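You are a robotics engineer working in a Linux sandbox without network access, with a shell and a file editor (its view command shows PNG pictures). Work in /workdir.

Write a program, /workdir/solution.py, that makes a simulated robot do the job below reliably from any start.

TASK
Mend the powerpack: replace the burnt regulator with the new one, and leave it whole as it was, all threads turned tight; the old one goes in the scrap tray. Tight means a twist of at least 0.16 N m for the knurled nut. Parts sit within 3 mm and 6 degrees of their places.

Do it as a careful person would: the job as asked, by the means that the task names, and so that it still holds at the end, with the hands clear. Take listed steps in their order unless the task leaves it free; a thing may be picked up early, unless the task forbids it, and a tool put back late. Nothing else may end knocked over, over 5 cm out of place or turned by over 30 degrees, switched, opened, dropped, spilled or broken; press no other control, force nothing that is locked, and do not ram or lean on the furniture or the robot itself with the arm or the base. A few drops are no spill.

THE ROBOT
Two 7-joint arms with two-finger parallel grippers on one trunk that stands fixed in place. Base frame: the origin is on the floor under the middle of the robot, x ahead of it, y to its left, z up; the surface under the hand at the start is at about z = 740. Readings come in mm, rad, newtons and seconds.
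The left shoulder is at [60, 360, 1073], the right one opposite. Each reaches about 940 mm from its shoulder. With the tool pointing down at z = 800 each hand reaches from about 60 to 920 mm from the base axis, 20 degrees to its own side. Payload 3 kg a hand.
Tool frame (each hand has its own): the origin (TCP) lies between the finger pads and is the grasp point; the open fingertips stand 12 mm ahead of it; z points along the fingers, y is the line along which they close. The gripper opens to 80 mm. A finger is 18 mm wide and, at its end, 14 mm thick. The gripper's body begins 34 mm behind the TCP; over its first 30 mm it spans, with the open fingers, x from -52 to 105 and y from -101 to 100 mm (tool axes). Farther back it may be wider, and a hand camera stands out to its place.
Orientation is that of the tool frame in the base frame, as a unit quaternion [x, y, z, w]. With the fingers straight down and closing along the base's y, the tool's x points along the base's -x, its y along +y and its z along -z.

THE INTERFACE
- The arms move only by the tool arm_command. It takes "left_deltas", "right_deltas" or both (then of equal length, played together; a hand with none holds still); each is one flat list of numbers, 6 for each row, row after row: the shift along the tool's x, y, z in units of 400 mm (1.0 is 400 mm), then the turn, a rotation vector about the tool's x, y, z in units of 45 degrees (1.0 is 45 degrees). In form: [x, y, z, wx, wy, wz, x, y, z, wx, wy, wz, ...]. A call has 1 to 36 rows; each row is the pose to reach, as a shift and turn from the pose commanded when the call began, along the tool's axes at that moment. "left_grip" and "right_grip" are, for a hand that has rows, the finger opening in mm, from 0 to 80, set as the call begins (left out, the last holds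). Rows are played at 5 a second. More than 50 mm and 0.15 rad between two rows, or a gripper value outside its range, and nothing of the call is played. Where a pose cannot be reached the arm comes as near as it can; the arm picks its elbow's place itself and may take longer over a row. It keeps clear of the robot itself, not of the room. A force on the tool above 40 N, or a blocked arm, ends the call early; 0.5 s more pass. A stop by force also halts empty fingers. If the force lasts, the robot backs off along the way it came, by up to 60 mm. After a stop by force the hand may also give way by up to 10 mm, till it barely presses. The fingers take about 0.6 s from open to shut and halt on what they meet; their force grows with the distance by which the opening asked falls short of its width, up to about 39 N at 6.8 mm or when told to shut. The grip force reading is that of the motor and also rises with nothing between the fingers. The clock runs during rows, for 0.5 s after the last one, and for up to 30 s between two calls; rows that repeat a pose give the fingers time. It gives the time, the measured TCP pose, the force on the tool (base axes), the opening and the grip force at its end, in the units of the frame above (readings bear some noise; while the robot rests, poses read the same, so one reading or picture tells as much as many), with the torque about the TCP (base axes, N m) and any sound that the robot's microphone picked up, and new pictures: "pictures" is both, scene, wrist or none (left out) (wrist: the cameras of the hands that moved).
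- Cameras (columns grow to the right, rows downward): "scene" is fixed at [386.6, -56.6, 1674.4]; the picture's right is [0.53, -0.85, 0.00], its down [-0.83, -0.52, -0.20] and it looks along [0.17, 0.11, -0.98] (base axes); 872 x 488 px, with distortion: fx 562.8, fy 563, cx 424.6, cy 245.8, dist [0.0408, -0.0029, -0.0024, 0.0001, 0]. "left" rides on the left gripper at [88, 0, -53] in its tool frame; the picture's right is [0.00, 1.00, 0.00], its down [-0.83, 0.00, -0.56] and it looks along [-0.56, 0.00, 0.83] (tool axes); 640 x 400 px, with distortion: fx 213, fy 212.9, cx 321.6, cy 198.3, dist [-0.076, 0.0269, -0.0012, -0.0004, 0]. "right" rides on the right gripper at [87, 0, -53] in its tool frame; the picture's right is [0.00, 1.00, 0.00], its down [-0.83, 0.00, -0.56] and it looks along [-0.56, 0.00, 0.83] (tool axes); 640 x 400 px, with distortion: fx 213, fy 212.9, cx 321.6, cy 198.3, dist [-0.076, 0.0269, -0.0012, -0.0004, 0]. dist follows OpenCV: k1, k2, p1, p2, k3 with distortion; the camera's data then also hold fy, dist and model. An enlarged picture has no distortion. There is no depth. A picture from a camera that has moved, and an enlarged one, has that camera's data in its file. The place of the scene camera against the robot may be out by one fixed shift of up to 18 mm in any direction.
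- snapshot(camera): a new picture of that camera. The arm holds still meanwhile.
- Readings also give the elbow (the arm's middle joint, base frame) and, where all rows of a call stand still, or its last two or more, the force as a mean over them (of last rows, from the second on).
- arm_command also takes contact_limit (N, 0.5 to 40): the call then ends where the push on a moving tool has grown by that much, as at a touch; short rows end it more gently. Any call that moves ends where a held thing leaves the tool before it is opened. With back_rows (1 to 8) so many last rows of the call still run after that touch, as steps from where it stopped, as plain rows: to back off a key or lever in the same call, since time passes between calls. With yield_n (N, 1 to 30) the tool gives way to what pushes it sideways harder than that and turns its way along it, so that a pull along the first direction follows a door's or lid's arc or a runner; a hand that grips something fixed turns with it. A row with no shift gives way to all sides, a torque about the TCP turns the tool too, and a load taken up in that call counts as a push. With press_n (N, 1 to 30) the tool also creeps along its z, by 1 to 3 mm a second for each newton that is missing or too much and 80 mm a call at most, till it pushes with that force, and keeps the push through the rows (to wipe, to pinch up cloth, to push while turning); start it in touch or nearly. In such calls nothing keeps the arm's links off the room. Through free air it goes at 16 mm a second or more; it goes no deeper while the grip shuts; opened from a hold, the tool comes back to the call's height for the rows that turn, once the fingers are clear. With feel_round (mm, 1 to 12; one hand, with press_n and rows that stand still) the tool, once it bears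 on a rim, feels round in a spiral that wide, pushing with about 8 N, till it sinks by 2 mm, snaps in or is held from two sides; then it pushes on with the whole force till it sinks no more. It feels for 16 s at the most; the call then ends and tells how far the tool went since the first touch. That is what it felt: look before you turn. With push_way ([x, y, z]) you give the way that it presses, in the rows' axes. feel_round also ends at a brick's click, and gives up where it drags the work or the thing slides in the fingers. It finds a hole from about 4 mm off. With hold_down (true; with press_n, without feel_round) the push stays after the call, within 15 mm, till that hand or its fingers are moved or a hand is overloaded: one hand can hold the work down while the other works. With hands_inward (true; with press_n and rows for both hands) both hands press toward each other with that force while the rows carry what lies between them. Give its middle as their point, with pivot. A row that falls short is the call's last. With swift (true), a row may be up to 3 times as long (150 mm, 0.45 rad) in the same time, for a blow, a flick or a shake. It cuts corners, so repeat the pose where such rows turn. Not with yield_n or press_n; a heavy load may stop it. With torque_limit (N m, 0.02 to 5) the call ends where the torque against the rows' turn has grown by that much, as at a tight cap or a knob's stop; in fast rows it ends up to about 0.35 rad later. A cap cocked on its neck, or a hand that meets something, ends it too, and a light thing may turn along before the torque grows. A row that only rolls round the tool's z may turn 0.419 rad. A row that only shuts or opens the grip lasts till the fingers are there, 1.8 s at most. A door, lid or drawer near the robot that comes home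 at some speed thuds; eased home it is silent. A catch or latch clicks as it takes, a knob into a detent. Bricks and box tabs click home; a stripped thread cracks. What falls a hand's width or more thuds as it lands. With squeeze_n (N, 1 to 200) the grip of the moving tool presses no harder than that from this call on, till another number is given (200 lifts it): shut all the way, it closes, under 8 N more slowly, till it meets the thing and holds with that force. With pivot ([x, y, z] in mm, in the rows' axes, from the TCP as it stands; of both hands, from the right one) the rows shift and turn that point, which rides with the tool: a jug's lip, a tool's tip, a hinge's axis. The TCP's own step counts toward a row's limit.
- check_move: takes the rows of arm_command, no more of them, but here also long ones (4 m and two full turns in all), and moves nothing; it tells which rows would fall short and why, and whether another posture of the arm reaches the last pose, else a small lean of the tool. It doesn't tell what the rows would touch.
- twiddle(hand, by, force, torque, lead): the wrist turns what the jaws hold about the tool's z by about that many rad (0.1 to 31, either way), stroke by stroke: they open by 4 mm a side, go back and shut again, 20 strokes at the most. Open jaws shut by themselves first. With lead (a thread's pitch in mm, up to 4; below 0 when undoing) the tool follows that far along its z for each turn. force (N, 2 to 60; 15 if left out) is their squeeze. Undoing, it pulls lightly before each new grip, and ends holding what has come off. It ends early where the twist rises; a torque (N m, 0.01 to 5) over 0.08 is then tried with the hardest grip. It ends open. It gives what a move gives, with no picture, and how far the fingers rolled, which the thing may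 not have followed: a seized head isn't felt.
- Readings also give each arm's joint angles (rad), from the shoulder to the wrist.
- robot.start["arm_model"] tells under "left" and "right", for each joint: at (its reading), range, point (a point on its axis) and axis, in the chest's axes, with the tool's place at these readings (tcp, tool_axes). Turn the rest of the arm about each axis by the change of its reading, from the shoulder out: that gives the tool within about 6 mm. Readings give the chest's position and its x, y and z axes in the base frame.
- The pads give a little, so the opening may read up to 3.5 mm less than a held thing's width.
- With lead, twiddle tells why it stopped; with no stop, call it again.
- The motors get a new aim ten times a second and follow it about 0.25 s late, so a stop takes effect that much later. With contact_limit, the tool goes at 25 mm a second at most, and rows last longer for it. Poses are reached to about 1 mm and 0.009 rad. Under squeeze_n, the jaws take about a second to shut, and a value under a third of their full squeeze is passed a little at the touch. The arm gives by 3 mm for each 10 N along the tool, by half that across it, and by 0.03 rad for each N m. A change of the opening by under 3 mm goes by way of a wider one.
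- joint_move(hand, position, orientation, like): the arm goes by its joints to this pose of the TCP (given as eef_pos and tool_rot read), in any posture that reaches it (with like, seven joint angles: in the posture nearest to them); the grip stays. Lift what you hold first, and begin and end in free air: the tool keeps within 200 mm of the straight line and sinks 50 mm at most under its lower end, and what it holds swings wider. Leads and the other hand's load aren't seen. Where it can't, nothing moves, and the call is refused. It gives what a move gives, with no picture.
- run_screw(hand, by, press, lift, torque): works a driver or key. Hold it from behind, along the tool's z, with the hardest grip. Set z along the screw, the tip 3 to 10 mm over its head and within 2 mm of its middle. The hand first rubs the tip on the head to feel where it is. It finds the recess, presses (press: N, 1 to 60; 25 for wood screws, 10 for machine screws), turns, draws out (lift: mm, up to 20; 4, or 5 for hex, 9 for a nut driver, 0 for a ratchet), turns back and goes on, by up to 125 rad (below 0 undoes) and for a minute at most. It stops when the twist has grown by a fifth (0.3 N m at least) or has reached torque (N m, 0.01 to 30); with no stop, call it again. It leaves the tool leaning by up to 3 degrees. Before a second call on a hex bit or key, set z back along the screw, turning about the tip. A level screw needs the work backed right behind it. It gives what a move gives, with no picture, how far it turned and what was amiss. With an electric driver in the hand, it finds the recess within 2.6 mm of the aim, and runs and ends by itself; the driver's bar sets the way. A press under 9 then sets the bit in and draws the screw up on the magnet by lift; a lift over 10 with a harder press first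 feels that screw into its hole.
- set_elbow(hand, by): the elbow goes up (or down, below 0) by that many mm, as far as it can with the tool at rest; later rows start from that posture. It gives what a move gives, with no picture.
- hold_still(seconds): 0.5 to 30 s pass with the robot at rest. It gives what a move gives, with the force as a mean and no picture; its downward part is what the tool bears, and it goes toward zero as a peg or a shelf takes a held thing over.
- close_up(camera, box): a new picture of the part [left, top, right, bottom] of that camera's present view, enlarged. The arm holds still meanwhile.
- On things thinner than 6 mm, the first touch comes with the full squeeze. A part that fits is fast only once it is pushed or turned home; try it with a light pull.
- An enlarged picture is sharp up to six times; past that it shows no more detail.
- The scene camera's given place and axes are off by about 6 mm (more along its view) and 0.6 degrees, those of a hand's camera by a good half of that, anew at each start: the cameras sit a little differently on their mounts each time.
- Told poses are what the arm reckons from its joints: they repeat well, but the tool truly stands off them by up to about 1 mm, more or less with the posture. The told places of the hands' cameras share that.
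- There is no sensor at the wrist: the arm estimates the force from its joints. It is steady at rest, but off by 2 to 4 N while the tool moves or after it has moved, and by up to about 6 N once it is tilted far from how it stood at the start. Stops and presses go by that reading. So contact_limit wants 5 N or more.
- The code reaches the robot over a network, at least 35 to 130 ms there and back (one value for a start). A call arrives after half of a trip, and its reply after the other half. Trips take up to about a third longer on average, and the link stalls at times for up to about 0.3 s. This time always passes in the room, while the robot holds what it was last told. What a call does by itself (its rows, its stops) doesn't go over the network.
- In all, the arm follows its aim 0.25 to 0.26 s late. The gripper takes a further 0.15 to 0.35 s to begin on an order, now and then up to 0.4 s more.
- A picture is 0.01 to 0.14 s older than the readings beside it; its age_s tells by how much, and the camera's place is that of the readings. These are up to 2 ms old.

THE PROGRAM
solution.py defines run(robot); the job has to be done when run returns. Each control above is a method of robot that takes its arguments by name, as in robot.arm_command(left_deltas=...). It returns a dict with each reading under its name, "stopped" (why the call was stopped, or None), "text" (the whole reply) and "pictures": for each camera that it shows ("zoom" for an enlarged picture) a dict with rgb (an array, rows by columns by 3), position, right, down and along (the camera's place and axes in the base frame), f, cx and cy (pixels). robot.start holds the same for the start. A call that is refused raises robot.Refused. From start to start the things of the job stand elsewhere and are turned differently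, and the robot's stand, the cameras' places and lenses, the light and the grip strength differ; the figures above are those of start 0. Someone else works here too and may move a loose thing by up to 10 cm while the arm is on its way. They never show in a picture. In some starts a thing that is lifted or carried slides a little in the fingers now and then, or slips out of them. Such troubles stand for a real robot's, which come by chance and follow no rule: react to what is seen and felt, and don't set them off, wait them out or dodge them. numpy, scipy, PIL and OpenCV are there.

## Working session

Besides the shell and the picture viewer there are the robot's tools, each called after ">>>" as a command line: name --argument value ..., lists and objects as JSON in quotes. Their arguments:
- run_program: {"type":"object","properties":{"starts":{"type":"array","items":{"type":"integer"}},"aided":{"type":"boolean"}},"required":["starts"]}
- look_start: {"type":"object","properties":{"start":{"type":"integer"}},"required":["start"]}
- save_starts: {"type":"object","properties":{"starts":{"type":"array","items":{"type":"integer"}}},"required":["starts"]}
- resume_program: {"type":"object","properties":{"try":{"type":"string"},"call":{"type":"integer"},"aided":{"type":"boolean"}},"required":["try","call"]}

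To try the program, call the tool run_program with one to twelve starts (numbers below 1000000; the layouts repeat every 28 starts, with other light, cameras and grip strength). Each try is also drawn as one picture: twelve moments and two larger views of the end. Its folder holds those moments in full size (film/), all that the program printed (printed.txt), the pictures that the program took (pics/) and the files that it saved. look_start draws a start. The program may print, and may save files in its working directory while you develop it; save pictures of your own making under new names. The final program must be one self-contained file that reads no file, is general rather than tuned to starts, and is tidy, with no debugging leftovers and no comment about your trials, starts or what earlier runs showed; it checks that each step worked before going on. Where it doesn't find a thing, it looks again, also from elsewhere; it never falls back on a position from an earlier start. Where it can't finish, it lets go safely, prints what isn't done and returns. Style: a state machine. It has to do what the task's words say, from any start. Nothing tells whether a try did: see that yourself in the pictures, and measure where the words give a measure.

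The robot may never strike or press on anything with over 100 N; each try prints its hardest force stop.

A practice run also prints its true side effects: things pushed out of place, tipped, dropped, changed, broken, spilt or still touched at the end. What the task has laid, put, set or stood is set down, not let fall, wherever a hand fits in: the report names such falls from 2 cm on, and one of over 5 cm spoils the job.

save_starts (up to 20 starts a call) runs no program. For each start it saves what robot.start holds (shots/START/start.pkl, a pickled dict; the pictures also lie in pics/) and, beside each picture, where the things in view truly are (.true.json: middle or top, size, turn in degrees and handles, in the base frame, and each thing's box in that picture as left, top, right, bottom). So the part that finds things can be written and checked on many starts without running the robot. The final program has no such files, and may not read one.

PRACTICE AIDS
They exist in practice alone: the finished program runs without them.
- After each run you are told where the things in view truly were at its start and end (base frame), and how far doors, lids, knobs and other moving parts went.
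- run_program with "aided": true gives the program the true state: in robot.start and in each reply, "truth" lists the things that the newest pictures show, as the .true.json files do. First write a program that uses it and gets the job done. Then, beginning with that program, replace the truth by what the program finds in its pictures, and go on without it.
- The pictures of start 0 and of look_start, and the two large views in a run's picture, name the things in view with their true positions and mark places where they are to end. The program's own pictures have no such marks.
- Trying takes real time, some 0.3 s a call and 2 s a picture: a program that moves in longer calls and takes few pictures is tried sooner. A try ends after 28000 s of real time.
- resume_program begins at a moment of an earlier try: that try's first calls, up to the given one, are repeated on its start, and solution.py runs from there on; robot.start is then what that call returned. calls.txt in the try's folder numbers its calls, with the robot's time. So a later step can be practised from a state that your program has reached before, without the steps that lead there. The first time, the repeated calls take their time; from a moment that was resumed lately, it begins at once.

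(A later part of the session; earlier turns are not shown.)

```bash
cd /workdir; cat dev/src/10_geometry.py dev/src/20_edges.py dev/src/25_things.py
```

```text
"""Mend the powerpack: swap its burnt regulator for the new one.

A state machine undoes the nut, lays cover and heat sink aside, moves the burnt
regulator to the scrap tray, seats the new one and builds the pack up again.
Every thing is found with the cameras right before it is handled, and every
step is checked before the next one begins.

Lengths are in mm, angles in rad, and a pose is a 4 x 4 matrix.
"""
import math
from dataclasses import dataclass, replace
from enum import Enum
from functools import cached_property, lru_cache
from itertools import combinations, product

import cv2
import numpy as np
from scipy.spatial.transform import Rotation

DEG = math.pi / 180
UP = np.array([0.0, 0.0, 1.0])
TABLE_Z = 740.0


class Setback(Exception):
    """A step did not work; its state is entered anew."""


# ---------------------------------------------------------------- geometry

def make_pose(place=(0, 0, 0), turn=(0, 0, 0)):
    """The pose with this place and this rotation vector."""
    pose = np.eye(4)
    pose[:3, :3] = cv2.Rodrigues(np.array(turn, float))[0]
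    pose[:3, 3] = place
    return pose


def flat_pose(x, y, z, yaw=0.0):
    return make_pose((x, y, z), (0, 0, yaw))


def tool_down(place, yaw):
    """A tool pose with the fingers straight down and its x along the heading yaw."""
    return flat_pose(*place, yaw) @ np.diag([1.0, -1.0, -1.0, 1.0])


def inverse(pose):
    back = np.eye(4)
    back[:3, :3] = pose[:3, :3].T
    back[:3, 3] = -pose[:3, :3].T @ pose[:3, 3]
    return back


def carry(pose, points):
    """Points given in the pose's frame, in the frame that the pose is given in."""
    return np.asarray(points, float) @ pose[:3, :3].T + pose[:3, 3]


def shifted(pose, by):
    moved = pose.copy()
    moved[:3, 3] += by
    return moved


def at_height(pose, z):
    return shifted(pose, UP * (z - pose[2, 3]))


def spun(pose, angle):
    """The pose turned about the vertical through its own origin."""
    turned = flat_pose(0, 0, 0, angle) @ pose
    turned[:3, 3] = pose[:3, 3]
    return turned


def turn_of(pose):
    return Rotation.from_matrix(pose[:3, :3]).as_rotvec()


def offset(start, end):
    """Shift and rotation vector from one pose to another, in the first one's axes."""
    step = inverse(start) @ end
    return np.r_[step[:3, 3], turn_of(step)]


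def yaw_of(pose):
    return math.atan2(pose[1, 0], pose[0, 0])


def tilt_of(pose):
    return math.acos(np.clip(pose[2, 2], -1, 1))


def levelled(pose, z):
    return flat_pose(pose[0, 3], pose[1, 3], z, yaw_of(pose))


def wrap(angle):
    return (angle + math.pi) % (2 * math.pi) - math.pi


def apart(one, other):
    """The level distance between two poses."""
    return float(np.linalg.norm(one[:2, 3] - other[:2, 3]))


def heading(angle):
    return np.array([math.cos(angle), math.sin(angle), 0.0])


def box_points(xs, ys, zs):
    return np.stack(np.meshgrid(xs, ys, zs, indexing="ij"), -1).reshape(-1, 3).astype(float)


def level_grid(xs, ys):
    """Points at height zero, in rows along x and columns along y."""
    return box_points(xs, ys, [0]).reshape(len(xs), len(ys), 3)


def spaced(half, step):
    """Even steps from -half to half, none longer than step."""
    return np.linspace(-half, half, math.ceil(2 * half / step) + 1)


def poses_at(places, turns):
    """Each of the turns at each of the places."""
    poses = np.tile(np.array(turns), (len(places), 1, 1, 1))
    poses[..., :3, 3] = places[:, None]
    return poses.reshape(-1, 4, 4)


def carry_all(poses, points):
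    return points @ poses[:, :3, :3].transpose(0, 2, 1) + poses[:, None, :3, 3]


# ---------------------------------------------------------------- edge models

# Weights on red, green and blue that tell the inside of an edge from its outside.
LIGHTER = np.array([1.0, 1.0, 1.0]) / 3
DARKER = -LIGHTER
REDDER = np.array([1.0, -1.0, 0.0])
GREENER = np.array([-0.5, 1.0, -0.5])
LESS_GREEN = np.array([0.5, -1.5, 0.3])
BLUER = np.array([-0.5, -0.5, 1.0])
MORE_RED = np.array([1.0, 0.0, 0.0])
MORE_BLUE = np.array([0.0, 0.0, 1.0])

# When an edge shows: the range of the cosine between its outward side and the way to the camera.
EDGE_ON = 0.06
ALWAYS, FACING, AVERTED, UNSEEN = (-1, 1), (0.05, 1), (-1, -0.05), (-1, EDGE_ON)


@dataclass
class Edges:
    """Points on a thing's edges, each with its direction, outward side and contrast."""
    at: np.ndarray
    along: np.ndarray
    out: np.ndarray
    tint: np.ndarray
    shows: np.ndarray
    signed: np.ndarray      # False where the contrast may go either way
    face: np.ndarray        # the normal of a face that has to be in sight, or zero
    squarely: np.ndarray    # the least cosine at which that face has to be seen

    def __add__(self, other):
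        return Edges(*(np.concatenate(pair) for pair in zip(vars(self).values(),
                                                            vars(other).values())))

    def moved(self, pose):
        turn = pose[:3, :3].T
        return replace(self, at=carry(pose, self.at), along=self.along @ turn, out=self.out @ turn,
                       face=self.face @ turn)

    def either_way(self):
        return replace(self, signed=np.zeros_like(self.signed))

    def on_face(self, normal, squarely=0.3):
        return replace(self, face=np.broadcast_to(normal, self.at.shape), squarely=np.full(len(self.at), squarely))

    def shown_to(self, camera):
        """Which of them show from that place."""
        towards = camera - self.at
        towards /= np.linalg.norm(towards, axis=1, keepdims=True)
        facing, (low, high) = np.sum(self.out * towards, 1), self.shows.T
        return (np.sum(self.face * towards, 1) >= self.squarely) & (low <= facing) & (facing <= high)


def edges_at(at, out, tint, shows=ALWAYS, along=None):
    at = np.array(at, float)
    out = np.broadcast_to(np.array(out, float), at.shape)
    along = np.cross(UP, out) if along is None else np.broadcast_to(along, at.shape)
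    count = len(at)
    return Edges(at, along, out, np.tile(tint, (count, 1)), np.tile(shows, (count, 1)), np.ones(count, bool),
                 np.zeros_like(at), np.zeros(count))


def line(start, end, out, tint, count, shows=ALWAYS):
    way = np.subtract(end, start, dtype=float)
    return edges_at(np.linspace(start, end, count), out, tint, shows, way / np.linalg.norm(way))


def circle(x, y, z, radius, tint, count, shows=ALWAYS):
    out = np.array([heading(2 * math.pi * (k + 0.5) / count) for k in range(count)])
    return edges_at(out * radius + (x, y, z), out, tint, shows)


def rectangle(x, y, z, length, width, tint, counts, corner=1.0, shows=ALWAYS):
    """The four sides of a level rectangle, short of its corners."""
    a, b = length / 2, width / 2
    sides = []
    for side in (-1, 1):
        for along in np.linspace(corner - a, a - corner, counts[0] + 2)[1:-1]:
            sides.append(((x + along, y + side * b, z), (0, side, 0)))
        for across in np.linspace(corner - b, b - corner, counts[1] + 2)[1:-1]:
            sides.append(((x + side * a, y + across, z), (side, 0, 0)))
    return edges_at([at for at, _ in sides], [out for _, out in sides], tint, shows)


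def joined(edges):
    edges = list(edges)
    return sum(edges[1:], edges[0])


def crease(at, one, other, tint):
    """Points where faces with these normals meet; they show where only one of them is in sight."""
    along = np.cross(one, other)
    along /= np.linalg.norm(along, axis=-1, keepdims=True)
    return joined(edges_at(at, out, tint, UNSEEN, along).on_face(face, EDGE_ON)
                  for face, out in ((one, other), (other, one)))


def box_outline(size, tint):
    """The outline of a box that stands on the origin, from whichever side it is seen."""
    half, edges = np.divide(size, 2), []
    for one, other in combinations(np.vstack([np.eye(3), -np.eye(3)]), 2):
        if one @ other == 0:
            along = np.abs(np.cross(one, other))
            at = (one + other + UP) * half + np.outer(spaced(along @ half - 4.5, 5), along)
            edges.append(crease(at, one, other, tint))
    return joined(edges)


def drum_outline(radius, low, high, tint):
    """The outline of an upright cylinder, from whichever side it is seen."""
    out, before, after = (np.array([heading((turn + by) * DEG) for turn in range(0, 360, 15)])
                          for by in (0, -15, 15))
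    return (crease(out * radius + UP * high, out, UP, tint) + crease(out * radius + UP * low, out, -UP, tint)
            + joined(crease(out * radius + UP * z, before, after, tint) for z in np.linspace(low, high, 5)[1:-1]))


# ---------------------------------------------------------------- the things

# Colours, as lowest and highest logs of red/green, blue/green and green, less the table's.
GREEN = (-0.12, -0.12, -1.2), (0.11, 0.12, 0.7)
BEIGE = (0.24, -0.25, -0.5), (0.46, 0.0, 0.7)
WHITE = (0.12, 0.0, -0.2), (0.42, 0.35, 0.9)
BLUE = (-0.7, 0.3, -1.2), (0.12, 1.0, 0.4)
RED = (0.8, -0.3, -2.0), (2.2, 0.4, 0.2)
BLACK = (0.12, -0.1, -2.5), (0.38, 0.3, -0.4)
GREY = (0.1, 0.0, -1.4), (0.36, 0.25, 1.2)
BROWN = (0.33, -0.15, -1.6), (0.7, 0.12, -0.2)
YELLOW = (0.35, -1.0, -0.9), (0.75, -0.4, 0.5)
ORANGE = (0.38, -0.45, -1.1), (0.7, -0.15, 0.2)

PITCH = 1.0         # of the nut's thread, in mm a turn
THREAD_TURNS = 6    # from where the nut takes the thread to where it bears on the cover
HEIGHT_WORTH = 2.5  # heights are known better than places, so a gap over a thing counts for more
INSIDE = -7.0       # the room of a point that surely lies inside a thing


@dataclass
class Patch:
    """A level rectangle of one colour or, with a border, a band round it of any other."""
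    colour: tuple
    centre: tuple
    size: tuple
    border: float = 0.0

    def kernel(self, yaw, cell):
        reach = int((math.hypot(*self.centre[:2]) + math.hypot(*self.size) / 2 + self.border) / cell) + 1
        steps = np.arange(-reach, reach + 1) * cell
        local = carry(flat_pose(0, 0, 0, -yaw), level_grid(steps, steps))[..., :2] - self.centre[:2]
        beyond = np.max(np.abs(local) - np.divide(self.size, 2), -1)
        cells = (beyond > 0) & (beyond <= self.border) if self.border else beyond <= 0
        return (cells / cells.sum()).astype(np.float32)


@dataclass(eq=False)
class Thing:
    """What a thing looks like, in a frame at the middle of its foot, and where it is."""
    name: str
    size: tuple
    edges: Edges
    patches: list
    solid: Edges = None        # its edges from all sides, for a part that may topple
    blocks: list = None        # (x, y, length, width, top) of the room that it takes up
    handle: tuple = None       # (x, z) of the grasp point, and length and width there
    seat: tuple = None         # its place in the frame of the base
    entry: float = 0.0         # how far over its seat it meets what guides it
    twofold: bool = False      # its outline is the same after half a turn
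    round: bool = False
    pose: np.ndarray = None
    seated: bool = False
    lost: bool = True          # it has to be sought
    fallen: bool = False       # it may lie askew, or on top of something

    def __post_init__(self):
        self.blocks = self.blocks or [(0, 0, *self.size)]

    @property
    def middle(self):
        return UP * self.size[2] / 2

    def corners(self, margin=0.0):
        length, width, height = self.size
        a, b = length / 2 + margin, width / 2 + margin
        return box_points((-a, a), (-b, b), (0, height))

    def underside(self):
        length, width, _ = self.size
        return box_points(spaced(length / 2, 12), spaced(width / 2, 12), [0])

    def core(self):
        """Points well inside the thing."""
        return box_points(*(spaced(extent / 2 - 5, 7) for extent in self.size)) + self.middle

    def as_it_lies(self):
        """A toppled part as a level thing of its own, and the way in which its top points there."""
        quarter = math.pi / 2
        hinge = math.atan2(-self.pose[2, 0], self.pose[2, 1])
        hinge = hinge if self.round else round(hinge / quarter) * quarter
        tip = math.atan2(*(self.pose @ flat_pose(0, 0, 0, hinge))[2, 1:3])
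        if abs(tip - round(tip / quarter) * quarter) < 12 * DEG:
            tip = round(tip / quarter) * quarter
        own = make_pose(turn=(tip, 0, 0)) @ flat_pose(0, 0, 0, -hinge)
        points = carry(own, self.solid.at)
        length, width, height = np.ptp(points, axis=0)
        own = shifted(own, -points.min(0) - (length / 2, width / 2, 0))
        pose = self.pose @ inverse(own)
        handle = 0, self.handle[1] + (height - self.size[2]) / 2, length, width
        return Thing(self.name, (length, width, height), self.solid.moved(own), [], handle=handle,
                     entry=self.entry, round=self.round and abs(tip) == math.pi,
                     pose=levelled(pose, pose[2, 3]), fallen=True), own[:3, 2]


def room(points, things):
    """How far the nearest of the points keeps off these things; points lie along the last but one axis."""
    least = np.full(points.shape[:-2], np.inf)
    for thing in things:
        x, y, z = np.moveaxis(carry(inverse(thing.pose), points)[..., None], -2, 0)
        at_x, at_y, length, width, top = np.transpose(thing.blocks)
        beside = np.maximum(np.abs(x - at_x) - length / 2, np.abs(y - at_y) - width / 2)
        gaps = np.maximum(beside, HEIGHT_WORTH * (z - top))
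        least = np.minimum(least, gaps.min((-1, -2)))
    return least


def make_base():
    edges = (rectangle(35.5, 0, 17.7, 79, 70.1, MORE_RED, (12, 10))
             + rectangle(-47.9, 0, 56.3, 16.1, 40, MORE_BLUE, (4, 8))
             + circle(5, 22, 41.85, 4.8, LIGHTER, 12) + circle(5, -22, 41.85, 4.8, LIGHTER, 12)
             + rectangle(0, 0, 11.6, 163.6, 87.6, DARKER, (12, 6), 8, AVERTED))
    patches = [Patch(WHITE, (-48, 0, 56), (14, 36)), Patch(YELLOW, (-48, 0, 56), (24, 66)),
               Patch(ORANGE, (36, 0, 18), (78, 70)),
               Patch(GREEN, (0, 0, 12), (0, 0), 40)]
    blocks = [(0, 0, 164, 88, 18), (-48, 0, 48, 72, 57), (5, 0, 13, 57, 42), (-14, 0, 10, 10, 72),
              (46, 0, 42, 6, 45)]
    return Thing("powerpack base", (164, 88, 72), edges, patches, blocks=blocks)


def make_cover():
    edges = (joined(rectangle(47.35 + 6 * k, 0, 65.7, 2.4, 29.8, DARKER, (1, 5), 0.4) for k in range(-3, 4))
             + rectangle(-56.05, 0, 52.7, 38.1, 30.1, MORE_BLUE, (8, 6))
             + rectangle(0, 0, 52.6, 163.55, 87.55, MORE_RED, (12, 8), 8, AVERTED))
    patches = [Patch(BEIGE, (20, 0, 53), (116, 80)), Patch(WHITE, (-56, 0, 53), (34, 26)),
               Patch(BEIGE, (-56, 30, 53), (44, 22)), Patch(BEIGE, (-56, -30, 53), (44, 22)),
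               Patch(BEIGE, (0, 0, 53), (168, 92), 12)]
    blocks = [(0, 0, 164, 88, 52.7), (47, 0, 50, 40, 66)]
    return Thing("cover", (164, 88, 66), edges, patches, blocks=blocks, handle=(47, 66.8, 50, 40),
                 seat=(0, 0, 12), entry=11)


def make_nut():
    edges = (circle(0, 0, 15, 11.17, DARKER, 36, AVERTED).either_way() + circle(0, 0, 15, 2.9, DARKER, 12)
             + circle(0, 0, 4.2, 11.3, DARKER, 36, FACING))
    collar = circle(0, 0, 0, 7.4, DARKER, 20, FACING)
    solid = (drum_outline(11.3, 4.1, 15, LESS_GREEN) + circle(0, 0, 15, 2.9, DARKER, 12).on_face(UP)
             + circle(0, 0, 0, 3.6, DARKER, 12).on_face(-UP) + collar.either_way().on_face(-UP)
             + crease(collar.at, (collar.out - UP) * 0.7, -UP, LESS_GREEN))
    patches = [Patch(BLACK, (0, 0, 10), (18, 18)), Patch(GREY, (0, 0, 10), (36, 36), 9)]
    return Thing("knurled nut", (23, 23, 15), edges, patches, solid, handle=(0, 14.4, 23, 23),
                 seat=(-13.85, 0, 64.7), entry=7.3, round=True)


def pin_holes(z, tint):
    """The two holes, one wide and one narrow, by which a part goes on the pins of the base."""
    return circle(18, 0, z, 3.55, tint, 12) + circle(-18, 0, z, 2.38, tint, 10)


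def make_sink():
    fins = joined(rectangle(0, y, 22, 51.8, 1.9, LIGHTER, (6, 1), 0.5) for y in (-18, -12, -6.2, 6.2, 12, 18))
    edges = fins + pin_holes(5.1, DARKER)
    plate = rectangle(0, 0, 0, 52, 38, LIGHTER, (9, 7), 2, FACING) + pin_holes(0, DARKER)
    seams = joined(line((-22, 19 * side, 5), (22, 19 * side, 5), UP, DARKER, 10).on_face((0, side, 0))
                   for side in (-1, 1))
    solid = (fins.on_face(UP, 0.45) + pin_holes(5.1, DARKER).on_face(UP, 0.75) + plate.on_face(-UP)
             + (seams + box_outline((52, 38, 22), LIGHTER)).either_way())
    patches = [Patch(GREY, (0, 0, 13), (50, 36)), Patch(GREY, (0, 0, 13), (60, 46), 12)]
    return Thing("heat sink", (52, 38, 22), edges, patches, solid, handle=(0, 20, 52, 38),
                 seat=(45.7, 0, 37), entry=8, twofold=True)


def make_regulator(name, colour, label_tint, hole_tint, outline_tint):
    top = rectangle(0, 0, 16, 25.1, 26.1, label_tint, (8, 8), 2) + pin_holes(16, hole_tint)
    edges = top + rectangle(0, 0, 16, 52, 34, outline_tint, (8, 5), 3, AVERTED)
    solid = top.on_face(UP) + pin_holes(0, hole_tint).on_face(-UP) + box_outline((52, 34, 16), outline_tint)
    patches = [Patch(colour, (-19, 0, 16), (12, 30)), Patch(colour, (19, 0, 16), (12, 30)),
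               Patch(colour, (0, 0, 12), (58, 40), 12)]
    return Thing(name, (52, 34, 16), edges, patches, solid, handle=(0, 18, 52, 34),
                 seat=(45.7, 0, 21), entry=24, twofold=True)


def make_tray():
    edges = (rectangle(0, 0, 24, 130, 100, REDDER, (12, 10), 10, AVERTED)
             + rectangle(0, 0, 1, 126, 97, REDDER, (12, 10), 10, FACING))
    patches = [Patch(RED, (0, 0, 24), (128, 98)), Patch(RED, (0, 0, 1), (124, 94)),
               Patch(RED, (0, 0, 13), (134, 104), 15)]
    blocks = [(x, 0, 4, 100, 25) for x in (-63, 63)] + [(0, y, 130, 4, 25) for y in (-48, 48)]
    blocks.append((0, 0, 130, 100, 4))
    return Thing("scrap tray", (130, 100, 25), edges, patches, blocks=blocks, twofold=True)
```

```bash
cd /workdir; cat dev/src/30_view.py dev/src/35_find.py
```

```text
# ---------------------------------------------------------------- pictures

def camera_pose(picture):
    """The camera's told pose, with the picture's right, down and depth as its axes."""
    pose = np.eye(4)
    axes = np.column_stack([picture["right"], picture["down"], picture["along"]])
    pose[:3, :3] = Rotation.from_matrix(axes).as_matrix()
    pose[:3, 3] = picture["position"]
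    return pose


def lookup(image, pixels):
    """The image's values at any array of pixel places."""
    flat = pixels.reshape(-1, 2).astype(np.float32)
    grid = np.pad(flat, ((0, -len(flat) % 512), (0, 0))).reshape(-1, 512, 2)
    values = cv2.remap(image, grid, None, cv2.INTER_LINEAR, borderMode=cv2.BORDER_REPLICATE)
    values = values.reshape((-1,) + image.shape[2:])[:len(flat)]
    return values.reshape(pixels.shape[:-1] + image.shape[2:])


class Lens:
    """Maps points in a camera's axes to its pixels."""

    def __init__(self, picture):
        self.focal = np.array([picture["f"], picture.get("fy", picture["f"])], float)
        self.centre = np.array([picture["cx"], picture["cy"]], float)
        self.dist = np.array(picture.get("dist", np.zeros(5)), float)
        self.size = np.array(picture["rgb"].shape[1::-1])

    def pixels(self, points):
        """Points behind the camera or far to its side land outside the picture."""
        depth = np.maximum(points[..., 2], 1e-3)
        x, y = np.clip(points[..., 0] / depth, -3, 3), np.clip(points[..., 1] / depth, -3, 3)
        k1, k2, p1, p2, k3 = self.dist
        r2 = x * x + y * y
        gain = 1 + r2 * (k1 + r2 * (k2 + r2 * k3))
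        bent = np.stack([x * gain + 2 * p1 * x * y + p2 * (r2 + 2 * x * x),
                         y * gain + 2 * p2 * x * y + p1 * (r2 + 2 * y * y)], -1)
        return np.where(points[..., 2:] > 5, bent * self.focal + self.centre, -1e3)


@dataclass
class Fit:
    """A pose that was matched to a picture."""
    pose: np.ndarray
    matched: int
    shown: int
    merit: float = -math.inf    # the edges that match, as far as they are plain, less those that do not

    @property
    def share(self):
        return self.matched / max(self.shown, 1)

    @property
    def convincing(self):
        return self.share >= 0.75 and self.merit >= 12


class View:
    """One picture with its camera's pose, and a mask of what the hand leaves in sight."""

    def __init__(self, picture, pose, tool=None):
        self.lens = Lens(picture)
        self.pose, self.tool = pose, tool
        self.rgb = cv2.GaussianBlur(picture["rgb"].astype(np.float32), (0, 0), 0.7)
        self.open = np.zeros(self.rgb.shape[:2], np.uint8)
        self.open[2:-2, 2:-2] = 1

    def pixels(self, points):
        return self.lens.pixels(carry(inverse(self.pose), points))

    def in_sight(self, pixels):
        column, row = np.moveaxis(np.clip(pixels, 0, self.lens.size - 1).round().astype(int), -1, 0)
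        return self.open[row, column] > 0

    def hide(self, points):
        """Mask the outline of a convex body."""
        outline = cv2.convexHull(self.pixels(points).round().astype(np.int32))
        cv2.fillConvexPoly(self.open, outline, 0)

    @cached_property
    def colours(self):
        """Each pixel's colour against the table's, which cancels the light and the camera's cast."""
        red, green, blue = np.moveaxis(np.log(self.rgb + 8), -1, 0)
        colours = np.dstack([red - green, blue - green, green])
        greenish = (red + blue - 2 * green < -0.27) & (red - green < -0.05) & (blue - green < 0.05)
        return colours - np.median(colours[greenish] if greenish.any() else colours.reshape(-1, 3), 0)

    def likeness(self, colour, points, unseen=0.0):
        """How far each point shows the colour, from 0 to 1."""
        pixels = self.pixels(points)
        shows = lookup(cv2.inRange(self.colours, *colour), pixels) / np.float32(255)
        return np.where(self.in_sight(pixels), shows, np.float32(unseen))

    def find_edges(self, edges, pose, reach):
        """Seek each edge within reach (mm) of where the pose puts it.

        Gives the edges that should show, the picture's normal to each, its
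        pixels per mm, the pixel where it was found, and its strength there.
        """
        edges = edges.moved(pose)
        at, along, out = edges.at, edges.along, edges.out
        pixel = self.pixels(at)
        tangent = self.pixels(at + 0.2 * along) - pixel
        tangent /= np.linalg.norm(tangent, axis=1, keepdims=True) + 1e-9
        normal = tangent[:, ::-1] * (1, -1)
        scale = np.sum((self.pixels(at + 0.2 * out) - pixel) * normal, 1) / 0.2
        normal *= np.sign(scale)[:, None]
        shown = np.flatnonzero(self.in_sight(pixel) & (np.abs(scale) > 0.05)
                               & edges.shown_to(self.pose[:3, 3]))
        pixel, tangent, normal = pixel[shown], tangent[shown], normal[shown]
        scale = np.abs(scale[shown])
        if not len(shown):
            return shown, normal, scale, pixel, np.zeros(0)
        limit = np.maximum(reach * scale, 1.5)
        count = int(2 * limit.max()) + 4
        steps = np.arange(-count, count + 1) * 0.5
        probe = pixel[:, None] + steps[None, :, None] * normal[:, None]
        colours = sum(lookup(self.rgb, probe + side * tangent[:, None]) for side in (-1.2, 0, 1.2)) / 3
        profile = np.einsum("nsc,nc->ns", colours, edges.tint[shown])
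        drop = (profile[:, :-4] - profile[:, 4:]) / (colours.mean((1, 2))[:, None] + 30)
        drop, steps = np.where(edges.signed[shown, None], drop, np.abs(drop)), steps[2:-2]
        middle = drop[:, 1:-1]
        peak = (middle >= drop[:, :-2]) & (middle > drop[:, 2:]) & (np.abs(steps[1:-1]) <= limit[:, None])
        nearness = 1 - 0.5 * (steps[1:-1] / limit[:, None]) ** 2
        best = np.argmax(np.where(peak, middle * nearness, -1), 1) + 1
        rows = np.arange(len(shown))
        before, top, after = (drop[rows, best + k] for k in (-1, 0, 1))
        fraction = np.clip(0.5 * (before - after) / np.minimum(before - 2 * top + after, -1e-6), -1, 1)
        found = pixel + (steps[best] + 0.5 * fraction)[:, None] * normal
        return shown, normal, scale, found, peak[rows, best - 1] * top

    def fit(self, edges, start, slack, reaches=(2.5, 2.0, 1.5, 1.0, 0.7, 0.5), prior=None):
        """Match edges to the picture; slack is how far each of the six freedoms may stray."""
        pose, prior = start, start if prior is None else prior
        nudges = np.array([0.05] * 3 + [0.001] * 3)
        nudged = [make_pose(step[:3], step[3:]) for step in np.diag(nudges)]
        for reach in reaches:
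            shown, normal, scale, found, strength = self.find_edges(edges, pose, reach)
            good = strength > 0.025
            if good.sum() < 8:
                return Fit(pose, 0, len(shown))
            at, normal, scale, found = edges.at[shown[good]], normal[good], scale[good], found[good]
            here = self.pixels(carry(pose, at))
            miss = np.sum((found - here) * normal, 1)
            slope = np.column_stack([np.sum((self.pixels(carry(pose @ nudge, at)) - here) * normal, 1)
                                     for nudge in nudged]) / nudges
            noise = np.maximum(0.3 * reach * scale, 0.5)
            pull = 1 / np.square(slack)
            step = np.zeros(6)
            for _ in range(4):
                weight = 1 / noise ** 2 / (1 + ((miss - slope @ step) / noise) ** 2) ** 2
                step = np.linalg.solve(slope.T @ (slope * weight[:, None]) + np.diag(pull),
                                       slope.T @ (miss * weight) + pull * offset(pose, prior))
            pose = pose @ make_pose(step[:3], step[3:])
        matched = np.abs(miss - slope @ step) < np.maximum(0.3 * scale, 0.7)
        plain = np.minimum(strength[good][matched] / 0.08, 1).sum()
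        return Fit(pose, int(matched.sum()), len(shown), plain - 0.4 * len(shown))

    def contrast(self, edges, poses, step):
        """For each pose, how well the picture's contrasts agree with the edges."""
        seen_from = inverse(self.pose) @ np.asarray(poses)
        shown = edges.shown_to(inverse(seen_from[len(poses) // 2])[:3, 3])
        colours, sight = [], True
        for side in (-step, step):
            points = (edges.at + side * edges.out)[shown]
            pixels = self.lens.pixels(points @ seen_from[:, :3, :3].transpose(0, 2, 1)
                                      + seen_from[:, None, :3, 3])
            colours.append(lookup(self.rgb, pixels))
            sight = sight & self.in_sight(pixels)
        inner, outer = colours
        drop = np.einsum("pnc,nc->pn", inner - outer, edges.tint[shown]) / ((inner + outer).mean(2) / 2 + 30)
        return np.sum(np.clip(np.where(edges.signed[shown], drop, np.abs(drop)), -0.15, 0.25) * sight, 1)

    def best_fit(self, edges, expected, starts, slack, step=1.0):
        """The best match among fits from the expected pose and the most promising of many others."""
        order = np.argsort(-self.contrast(edges, starts, step))[:4]
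        fits = [self.fit(edges, start, slack, prior=expected) for start in [expected, *(starts[k] for k in order)]]
        most = max(fit.matched for fit in fits)
        return next(fit for fit in fits if fit.matched >= 0.97 * most)


# ---------------------------------------------------------------- finding things

# How far a fit may stray, freedom by freedom.
STANDING = (5, 5, 0.3, 0.003, 0.003, 0.1)   # for a thing that stands on something level
ASKEW = (5, 5, 5, 0.08, 0.08, 0.1)          # for one that need not
TUMBLED = (8, 8, 8, 0.2, 0.2, 0.2)          # and for one that may lie any way up


class Table:
    """The table top; its frame has x along it and y towards the wall behind it."""

    def __init__(self, pose, half):
        self.pose, self.half = pose, np.array(half, float)

    @staticmethod
    def find(views):
        """The rectangle round the largest green area in these views, or None."""
        cell = 4
        grid = level_grid(np.arange(-200, 1400, cell), np.arange(-1100, 1100, cell)) + UP * TABLE_Z
        green = np.max([view.likeness(GREEN, grid) for view in views], 0) > 0.5
        green = cv2.morphologyEx(green.astype(np.uint8), cv2.MORPH_OPEN, np.ones((5, 5)))
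        count, labels, sizes, _ = cv2.connectedComponentsWithStats(green)
        if count < 2 or sizes[1:, cv2.CC_STAT_AREA].max() * cell ** 2 < 1e5:
            return None
        top = grid[labels == 1 + np.argmax(sizes[1:, cv2.CC_STAT_AREA])][:, :2]
        middle, (length, width), angle = cv2.minAreaRect(top.astype(np.float32))
        if length < width:
            length, width, angle = width, length, angle + 90
        pose = flat_pose(*middle, TABLE_Z, angle * DEG)
        if pose[:2, 1] @ middle < 0:
            pose = spun(pose, math.pi)
        table = Table(pose, (length / 2, width / 2))
        for view in views:
            table.refine(view)
        return table

    def refine(self, view):
        """Match the edge along the wall, where this view shows it from near enough."""
        a, b = self.half
        edge = line((20 - a, b, 0), (a - 20, b, 0), (0, 1, 0), GREENER, 120)
        fit = view.fit(edge, self.pose, (0.01, 4, 0.01, 1e-5, 1e-5, 0.005), reaches=(10, 6, 4, 3))
        if fit.matched >= 25:
            self.pose = fit.pose

    def local(self, points):
        return carry(inverse(self.pose), points)

    def to_wall(self, points):
        return self.half[1] + 2 - self.local(points)[..., 1]

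    def to_rim(self, points):
        return np.min(self.half - np.abs(self.local(points)[..., :2]), -1)

    def grid(self, cell, margin=0.0):
        xs, ys = (np.arange(-half - margin, half + margin, cell) for half in self.half)
        return carry(self.pose, level_grid(xs, ys))


def sightings(view, thing, table, foot, others):
    """Scores and rough poses where the view's colours suggest the thing, with its foot that high."""
    cell = 3
    grid = table.grid(cell, 30)
    layers = [view.likeness(patch.colour, grid + UP * (foot + patch.centre[2]), 0.25)
              for patch in thing.patches]
    yaws = [0] if thing.round else np.arange(0, 180 if thing.twofold else 360, 7.5) * DEG
    scores = np.ones((len(yaws),) + grid.shape[:2], np.float32)
    for score, yaw in zip(scores, yaws):
        for patch, layer in zip(thing.patches, layers):
            share = cv2.filter2D(layer, -1, patch.kernel(yaw, cell))
            score *= 1 - share if patch.border else share
    best, found = scores.max(0) * (table.to_rim(grid) > 0), []
    if thing.seat and not thing.seated:
        # A loose part lies inside nothing, and off the table only where something bears it.
        best *= room(grid[..., None, :] + UP * foot + thing.middle, others) > INSIDE
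        best *= not foot or room(grid[..., None, :], others) < 20
    for _ in range(3):
        cell_at = np.unravel_index(np.argmax(best), best.shape)
        if best[cell_at] < 0.15:
            break
        yaw = yaw_of(table.pose) + yaws[np.argmax(scores[(slice(None), *cell_at)])]
        found.append((float(best[cell_at]), flat_pose(*grid[cell_at][:2], TABLE_Z + foot, yaw)))
        best[np.linalg.norm(grid - grid[cell_at], axis=2) < thing.size[1]] = 0
    return found


def match(view, thing, guess, doubt):
    """The fit of a thing whose outline lies within doubt (mm) of where the guess puts it."""
    slack = ASKEW if thing.fallen else STANDING
    turns = [0] if thing.round else spaced(doubt, 1.6) / (thing.size[0] / 2)
    shifts = box_points(spaced(doubt, 1.6), spaced(doubt, 1.6), [0]) @ guess[:3, :3].T
    starts = [shifted(pose, shift) for turn in turns for pose in [spun(guess, turn)] for shift in shifts]
    fit = view.best_fit(thing.edges, guess, starts, (*slack[:5], 1e-4) if thing.round else slack)
    if thing.twofold and thing.seat and not thing.seated:
        # Only its two holes, one wide and one narrow, tell which way round it lies.
        reverse = view.fit(thing.edges, fit.pose @ flat_pose(0, 0, 0, math.pi), slack)
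        if reverse.matched >= fit.matched + 7:
            return reverse
    return fit


def recognise(view, thing, guess):
    """The best fit of a fallen part whose middle is about where the guess puts it, whichever way up."""
    if thing.round:
        tips = [(tip, 0) for tip in range(0, 181, 30)]
    else:
        tips = [(90, 0), (0, 90), *((over + x, y) for over in (0, 180)
                                    for x, y in ((0, 0), (20, 0), (0, 20), (0, -20)))]
    edges = thing.solid.moved(make_pose(-thing.middle))
    places = carry(guess, thing.middle) + box_points(spaced(10, 2.5), spaced(10, 2.5), [0])
    fits = []
    for tip in tips:
        starts = []
        for yaw in range(0, 360, 20 if thing.round else 8):
            turn = Rotation.from_euler("xyz", (*tip, yaw), degrees=True).as_rotvec()
            poses = poses_at(places, [make_pose(turn=turn)])
            scores = view.contrast(edges, poses, 1.7)
            starts.append((scores.max(), poses[np.argmax(scores)]))
        starts.sort(key=lambda start: -start[0])
        for _, start in starts[:5]:
            fit = view.fit(edges, start, TUMBLED, (3.5, 3, 2.5, 2, 1.5))
            fits.append(view.fit(edges, fit.pose, TUMBLED))
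    best = max(fits, key=lambda fit: fit.merit)
    return replace(best, pose=best.pose @ make_pose(-thing.middle))
```

```bash
cd /workdir; cat dev/src/50_plan.py
```

```text
# ---------------------------------------------------------------- planning

RELAY_COST = 12.0       # what it is worth to spare laying a thing down on its way
BRUSH_COST = 100.0      # and to spare a grasp in which a finger may brush something
TOPPLED = 30 * DEG      # a part that leans more has to be set upright first
MOST_LEAN = 51 * DEG    # of a hand that does so
WIDEST = 80             # opening of the fingers
NUT_OPENING = 32        # narrow enough for the fingers to pass the cover's vent
LONGEST_SHIFT = 42.0    # how far the pack may be moved to make room for the hand


@dataclass
class Grasp:
    arm: Arm
    hold: np.ndarray    # the tool's pose in the thing's frame, once the fingers are shut
    width: float        # of the thing between the shut fingers
    opening: int = NUT_OPENING
    skew: float = 0.0   # how far the fingers turn the thing as they shut
    lean: float = 0.0   # how far the tool leans about the line that they shut along
    cost: float = 0.0

    @property
    def openings(self):
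        """The fingers need room both where they come down and where they shut."""
        return self.opening, round(self.width)

    def tool(self, pose):
        """Where the open hand goes to take a thing at this pose."""
        return spun(pose @ self.hold, self.skew)


@dataclass
class Plan:
    grasp: Grasp = None
    goal: np.ndarray = None
    cost: float = math.inf
    relay: bool = False


@dataclass
class Strokes:
    arm: Arm = None
    first: float = 0.0  # the tool's heading where an undoing stroke begins
    last: float = 0.0   # and where it ends
    cost: float = math.inf


def is_upright(grasp):
    """Whether a grasp leans little enough for work on the pack."""
    return abs(grasp.lean) < 11 * DEG


class Scene:
    """What is known of the table and its things, and how the arms can get at them."""

    def __init__(self, arms):
        self.arms, self.table = arms, None
        self.base, self.cover, self.nut = make_base(), make_cover(), make_nut()
        self.sink, self.tray = make_sink(), make_tray()
        self.old = make_regulator("burnt regulator", BROWN, LIGHTER, DARKER, DARKER)
        self.new = make_regulator("new regulator", BLUE, MORE_RED, -MORE_BLUE, BLUER)
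        self.things = [self.base, self.old, self.new, self.sink, self.cover, self.nut, self.tray]
        for thing in (self.old, self.sink, self.cover, self.nut):
            thing.seated = True
        self.undone = 0.0       # the turns by which the nut is undone
        self.tried = []         # the held thing, wherever it could not be set down

    def seat_of(self, thing):
        raised = PITCH * max(self.undone, 0) if thing is self.nut else 0
        return shifted(self.base.pose @ make_pose(thing.seat), UP * raised)

    def anchor(self):
        """The part that shows where the pack stands."""
        return self.cover if self.cover.seated else self.base

    def note(self, thing, pose):
        """Keep where a thing is; the pack takes its seated parts along."""
        if thing is self.anchor():
            self.base.pose, self.base.lost = levelled(pose, TABLE_Z), False
            for part in self.things:
                if part.seated:
                    part.pose, part.lost = self.seat_of(part), False
        thing.pose, thing.lost = pose, False

    def others(self, thing):
        return [other for other in self.things if other.name != thing.name and not other.lost]

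    def heights(self, thing):
        """Over the table, the heights at which a thing's foot may be."""
        if thing.seated:
            return [thing.seat[2]]
        return [0, thing.seat[2], thing.seat[2] + thing.entry] if thing.fallen else [0]

    def on_seat(self, thing):
        miss = offset(self.seat_of(thing), thing.pose)
        return np.linalg.norm(miss[:3]) < 2.5 and np.linalg.norm(miss[3:]) < 4 * DEG

    def in_tray(self, thing):
        corners = carry(inverse(self.tray.pose) @ thing.pose, thing.corners())
        return bool(np.all(np.abs(corners[:, :2]) < (66, 51)) and corners[:, 2].min() < 14)

    def on_table(self, thing):
        return not thing.fallen and thing.pose[2, 3] < TABLE_Z + 2

    def settle(self, thing):
        """Judge whether a fallen thing has come to rest on its seat, or level on something."""
        if thing is self.nut and apart(thing.pose, self.seat_of(thing)) < 8:
            raised = thing.pose[2, 3] - TABLE_Z - thing.seat[2]
            self.undone = float(np.clip(raised / PITCH, 0, THREAD_TURNS))
            thing.seated, thing.fallen = True, False
        elif thing.seat and self.on_seat(thing):
            thing.seated, thing.fallen = True, False
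        elif tilt_of(thing.pose) < (8 if thing.round else 3) * DEG:
            underside, floor = carry(thing.pose, thing.underside() * 0.7), TABLE_Z
            for other in self.others(thing):
                x, y, _ = carry(inverse(other.pose), underside).T
                for at_x, at_y, length, width, top in other.blocks:
                    if np.any((np.abs(x - at_x) < length / 2) & (np.abs(y - at_y) < width / 2)):
                        floor = max(floor, other.pose[2, 3] + top)
            if abs(thing.pose[2, 3] - floor) < 6:
                yaw = yaw_of(self.base.pose if thing.round else thing.pose)
                thing.pose, thing.fallen = flat_pose(*thing.pose[:2, 3], floor, yaw), False

    def wall_cost(self, points):
        wall = self.table.to_wall(points).min()
        return math.inf if wall < 4 else (max(18 - wall, 0) / 3) ** 2

    def tightness(self, points, thing):
        """A cost that grows as the points near the wall or other things, and is infinite if they touch."""
        gap = min(room(points, self.others(thing)), HEIGHT_WORTH * (points[:, 2].min() - TABLE_Z))
        return math.inf if gap < 0 else self.wall_cost(points) + max(6 - gap, 0) + BRUSH_COST * (gap < 1.5)

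    def effort(self, arm, tool, openings, thing):
        """The cost of a tool pose for the arm, and for the hand at the worst of these openings."""
        strain = float(arm.strain(tool))
        if strain == math.inf:
            return strain
        return strain + max(self.tightness(arm.hull(tool, opening), thing) for opening in openings)

    @lru_cache
    def grasps(self, thing):
        """Ways to hold a thing from above: turned, skewed to its sides or leaning."""
        x, z, length, width = thing.handle
        own = replace(thing, pose=np.eye(4))
        turns, skews = (range(0, 360, 15), [0]) if thing.round else (range(0, 360, 90), range(-30, 31, 15))
        found = []
        for turn, skew, lean in product(turns, skews, (0, -10, 10, -20, 20, -30, 30)):
            dip = 9 * math.sin(abs(lean) * DEG) - 12 * (1 - math.cos(lean * DEG))
            hold = tool_down((x, 0, z + dip), turn * DEG) @ make_pose(turn=(0, lean * DEG, 0))
            lengthwise = turn % 180 == 90 and not thing.round
            between, beside = (length, width) if lengthwise else (width, length)
            opening = round(between * math.cos(skew * DEG) + beside * math.sin(abs(skew) * DEG) + 9)
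            cost = 0.4 * abs(lean) + abs(skew) + 7 * lengthwise + (turn != 0) * x / 25
            found += [Grasp(arm, hold, between, opening, skew * DEG, lean * DEG, cost) for arm in self.arms
                      if room(arm.hull(spun(hold, skew * DEG), opening), [own]) > 1.5]
        return found

    def table_spots(self, thing, reserved=()):
        """Poses on the table for a thing, with costs that keep it handy and out of the way."""
        places = self.table.grid(16).reshape(-1, 3)
        yaws = yaw_of(thing.pose) + np.arange(0, 360, 15) * DEG
        poses = poses_at(places, [flat_pose(0, 0, 0, yaw) for yaw in yaws])
        length, width, height = thing.size
        points = carry_all(poses, box_points(spaced(length / 2, 30), spaced(width / 2, 30), [0]))
        rim = self.table.to_rim(points).min(1)
        costs = np.where(rim > 25, (np.maximum(70 - rim, 0) / 20) ** 2, np.inf)
        costs += (np.maximum(125 - self.table.to_wall(poses[:, :3, 3]), 0) / 20) ** 2
        costs += np.linalg.norm(poses[:, :2, 3] - thing.pose[:2, 3], axis=1) / 100
        for other in (*self.others(thing), *self.tried, *reserved):
            if not other.seated:
                gap = room(points, [replace(other, blocks=[(0, 0, *other.size)])])
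                wanted = 85 if (height > 50) != (other.size[2] > 50) else 50
                costs += np.where(gap > 18, (np.maximum(wanted - gap, 0) / 15) ** 2, np.inf)
        return poses[np.isfinite(costs)], costs[np.isfinite(costs)]

    def nut_spots(self, nut):
        """Table spots that leave the best one to the cover, which is harder to place."""
        plan = self.plan(self.cover, self.table_spots(self.cover), is_upright)
        return self.table_spots(nut, [replace(self.cover, pose=plan.goal, seated=False)])

    def tray_spots(self, thing):
        """Poses in the tray, level or tipped towards a shoulder so that a hand reaches further."""
        places = carry(self.tray.pose, box_points(spaced(36, 9), spaced(21, 7), [4]))
        poses, costs = [], []
        for arm, lean in [(self.arms[0], 0), *product(self.arms, (8, 16, 24))]:
            axis = np.cross(UP, arm.shoulder - self.tray.pose[:3, 3])
            tipped = make_pose(turn=axis / np.linalg.norm(axis) * lean * DEG)
            some = poses_at(places, [tipped @ spun(self.tray.pose, turn * DEG) for turn in range(0, 360, 15)])
            corners = carry(inverse(self.tray.pose), carry_all(some, thing.corners()))
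            some[:, 2, 3] += 4 - corners[..., 2].min(1)
            spare = np.min((62, 47) - np.abs(corners[..., :2]), (1, 2))
            poses.append(some[spare > 7])
            costs.append(0.15 * lean + (np.maximum(28 - spare[spare > 7], 0) / 10) ** 2)
        return np.vstack(poses), np.concatenate(costs)

    def seat_spots(self, thing):
        turns = range(0, 360, 15) if thing.round else [0]
        return np.array([spun(self.seat_of(thing), turn * DEG) for turn in turns]), np.zeros(len(turns))

    def takes(self, thing):
        """The grasps that can take a thing where it lies, with what that costs."""
        grasps = [replace(grasp, cost=grasp.cost + 3 * grasp.arm.parked
                          + self.effort(grasp.arm, grasp.tool(thing.pose), grasp.openings, thing))
                  for grasp in self.grasps(thing) if not (thing.seated and grasp.skew)]
        return [grasp for grasp in grasps if grasp.cost < math.inf]

    def cheapest(self, thing, grasps, goals, costs, extra=lambda k: 0):
        """The best pair of a grasp and a goal; extra gives a further cost of the k-th goal."""
        best = Plan()
        for grasp in sorted(grasps, key=lambda grasp: grasp.cost):
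            if grasp.cost + costs.min(initial=np.inf) >= best.cost:
                break
            tools = goals @ grasp.hold
            totals = grasp.cost + costs + grasp.arm.strain(tools)
            for k in np.argsort(totals)[:400]:
                if totals[k] >= best.cost:
                    break
                total = totals[k] + self.tightness(grasp.arm.hull(tools[k], grasp.width + 9), thing)
                if total < best.cost and total + extra(k) < best.cost:
                    best = Plan(grasp, goals[k], total + extra(k))
        return best

    def resting_place(self, arm, spots):
        """The best of the spots for what the arm holds."""
        grasp = Grasp(arm, inverse(arm.held), arm.width)
        goal = self.cheapest(arm.load, [grasp], *spots).goal
        if goal is None:
            raise Setback(f"there is no place for the {arm.load.name}")
        return goal

    def plan(self, thing, spots, suits):
        """How to bring a thing to one of the spots by a grasp that suits, or else to a handier place."""
        takes = [grasp for grasp in self.takes(thing) if is_upright(grasp) or not thing.seated]
        direct = self.cheapest(thing, filter(suits, takes), *spots)
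        if direct.cost < RELAY_COST:
            return direct
        stops, costs = self.table_spots(thing)
        seconds = [grasp for grasp in self.grasps(thing) if is_upright(grasp) and not grasp.skew and suits(grasp)]
        onward = np.array([self.cheapest(thing, [grasp], *spots).cost + grasp.arm.strain(stops @ grasp.hold)
                           for grasp in seconds])

        @lru_cache(None)
        def cramped(k):
            grasp = seconds[np.argmin(onward[:, k])]
            return self.tightness(grasp.arm.hull(stops[k] @ grasp.hold, grasp.opening), thing)

        relay = self.cheapest(thing, takes, stops, costs + onward.min(0) + RELAY_COST, cramped)
        best = min(direct, replace(relay, relay=True), key=lambda plan: plan.cost)
        if best.grasp is None:
            raise Setback(f"no hand can move the {thing.name} from where it lies")
        return best

    def tipping(self, thing, top):
        """How to turn a toppled part, whose top points that way, furthest towards upright."""
        ways = []
        for grasp, angle in product(self.takes(thing), range(-80, 81, 5)):
            turn = make_pose(turn=grasp.hold[:3, 1] * angle * DEG)
            turn = shifted(turn, UP * (1 - carry(turn, thing.edges.at)[:, 2].min()))
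            if (not grasp.skew and abs(grasp.lean + angle * DEG) < MOST_LEAN
                    and grasp.arm.hull(turn @ grasp.hold, grasp.opening)[:, 2].min() > 1):
                # It falls the last of the way by itself, and most easily about its longest side.
                left = max(math.acos(np.clip(turn[2, :3] @ top, -1, 1)) / DEG, 25)
                ways.append((replace(grasp, cost=grasp.cost + 2 * left - grasp.width), turn))
        (spots, costs), best = self.table_spots(thing), Plan()
        for grasp, turn in sorted(ways, key=lambda way: way[0].cost):
            if grasp.cost + costs.min(initial=np.inf) < best.cost:
                best = min(best, self.cheapest(thing, [grasp], spots @ turn, costs), key=lambda plan: plan.cost)
        if best.grasp is None:
            raise Setback(f"no hand can turn the {thing.name} over where it lies")
        return best

    def strokes(self):
        """The best way to turn the nut."""
        place = carry(self.seat_of(self.nut), (0, 0, self.nut.handle[1]))
        best = Strokes()
        for arm in self.arms:
            x, y, _ = arm.shoulder - place
            yaws = math.atan2(y, x) + np.arange(*arm.rolls, 5 * DEG)
            costs = [self.effort(arm, tool_down(place, yaw), [NUT_OPENING], self.nut) for yaw in yaws]
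            for first, steps in product(range(len(yaws)), range(6, 32)):
                cost = max(costs[first:first + steps + 1]) + 200 / steps + 2 * arm.parked
                if first + steps < len(yaws) and cost < best.cost:
                    best = Strokes(arm, yaws[first], yaws[first + steps], cost)
        return best

    def handiness(self):
        """What the hardest work on the pack costs where it stands: the regulator and the nut."""
        swap = min(grasp.arm.strain(tool) + self.wall_cost(grasp.arm.hull(tool, grasp.opening))
                   for grasp in self.grasps(self.old) if grasp.cost < 2
                   for tool in [grasp.tool(self.seat_of(self.old))])
        return swap + self.strokes().cost

    def roomier_place(self, home):
        """A pose of the pack near its home that lets the hands in, or None if it stands well enough."""
        anchor, now = self.anchor(), self.base.pose
        least, best = self.handiness() - 8, None
        if least < 16:
            return None
        loose = [thing for thing in self.others(self.base) if not thing.seated]
        stood = anchor.pose
        for turn, length, spin in product(range(-75, 76, 25), (14, 28, LONGEST_SHIFT), (0, -15, 15)):
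            shift = heading(yaw_of(self.table.pose) - math.pi / 2 + turn * DEG) * length
            pose = shifted(spun(home, spin * DEG), shift)
            if room(carry(pose, self.base.underside()), loose) > 8:
                self.note(anchor, pose @ inverse(now) @ stood)
                cost = self.handiness() + 0.1 * length + 0.1 * abs(spin)
                if cost < least:
                    least, best = cost, pose
        self.note(anchor, stood)
        return best

    def pack_grasp(self, goal):
        """The grasp on the nut by which the closed pack is best moved to this pose."""
        def cost(grasp):
            tool = goal @ inverse(self.base.pose) @ self.nut.pose @ grasp.hold
            return grasp.cost + grasp.arm.strain(tool) + self.wall_cost(grasp.arm.hull(tool, grasp.opening))

        grasp = min(self.takes(self.nut), key=cost, default=None)
        if grasp is None or cost(grasp) == math.inf:
            raise Setback("no hand can move the pack from where it stands")
        return grasp

    def lookout(self, arm, along):
        """A tool pose high over the table, that share of the way from its middle to its end."""
        place = carry(self.table.pose, (along * self.table.half[0], -80, 240))
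        x, y, _ = arm.shoulder - place
        return arm.drawn_in(tool_down(place, math.atan2(y, x)), WRIST_EASY - 30)

    def vantage(self, thing):
        """An arm and its tool pose for a close and clear view of the thing."""
        middle = carry(thing.pose, thing.middle)

        def cost(view):
            arm, tool = view
            sight = np.linspace(middle, (tool @ arm.mount)[:3, 3], 12)[1:]
            return (arm.strain(tool) + 3 * arm.parked + self.wall_cost(arm.hull(tool, WIDEST))
                    + max(15 - room(sight, self.others(thing)), 0) + math.dist(tool[:2, 3], middle[:2]) / 5)

        views = [(arm, arm.drawn_in(tool_down(middle + UP * 95, turn * DEG), WRIST_EASY))
                 for arm in self.arms for turn in range(0, 360, 20)]
        view = min(views, key=cost)
        if cost(view) == math.inf:
            raise Setback(f"the {thing.name} lies out of reach")
        return view
```

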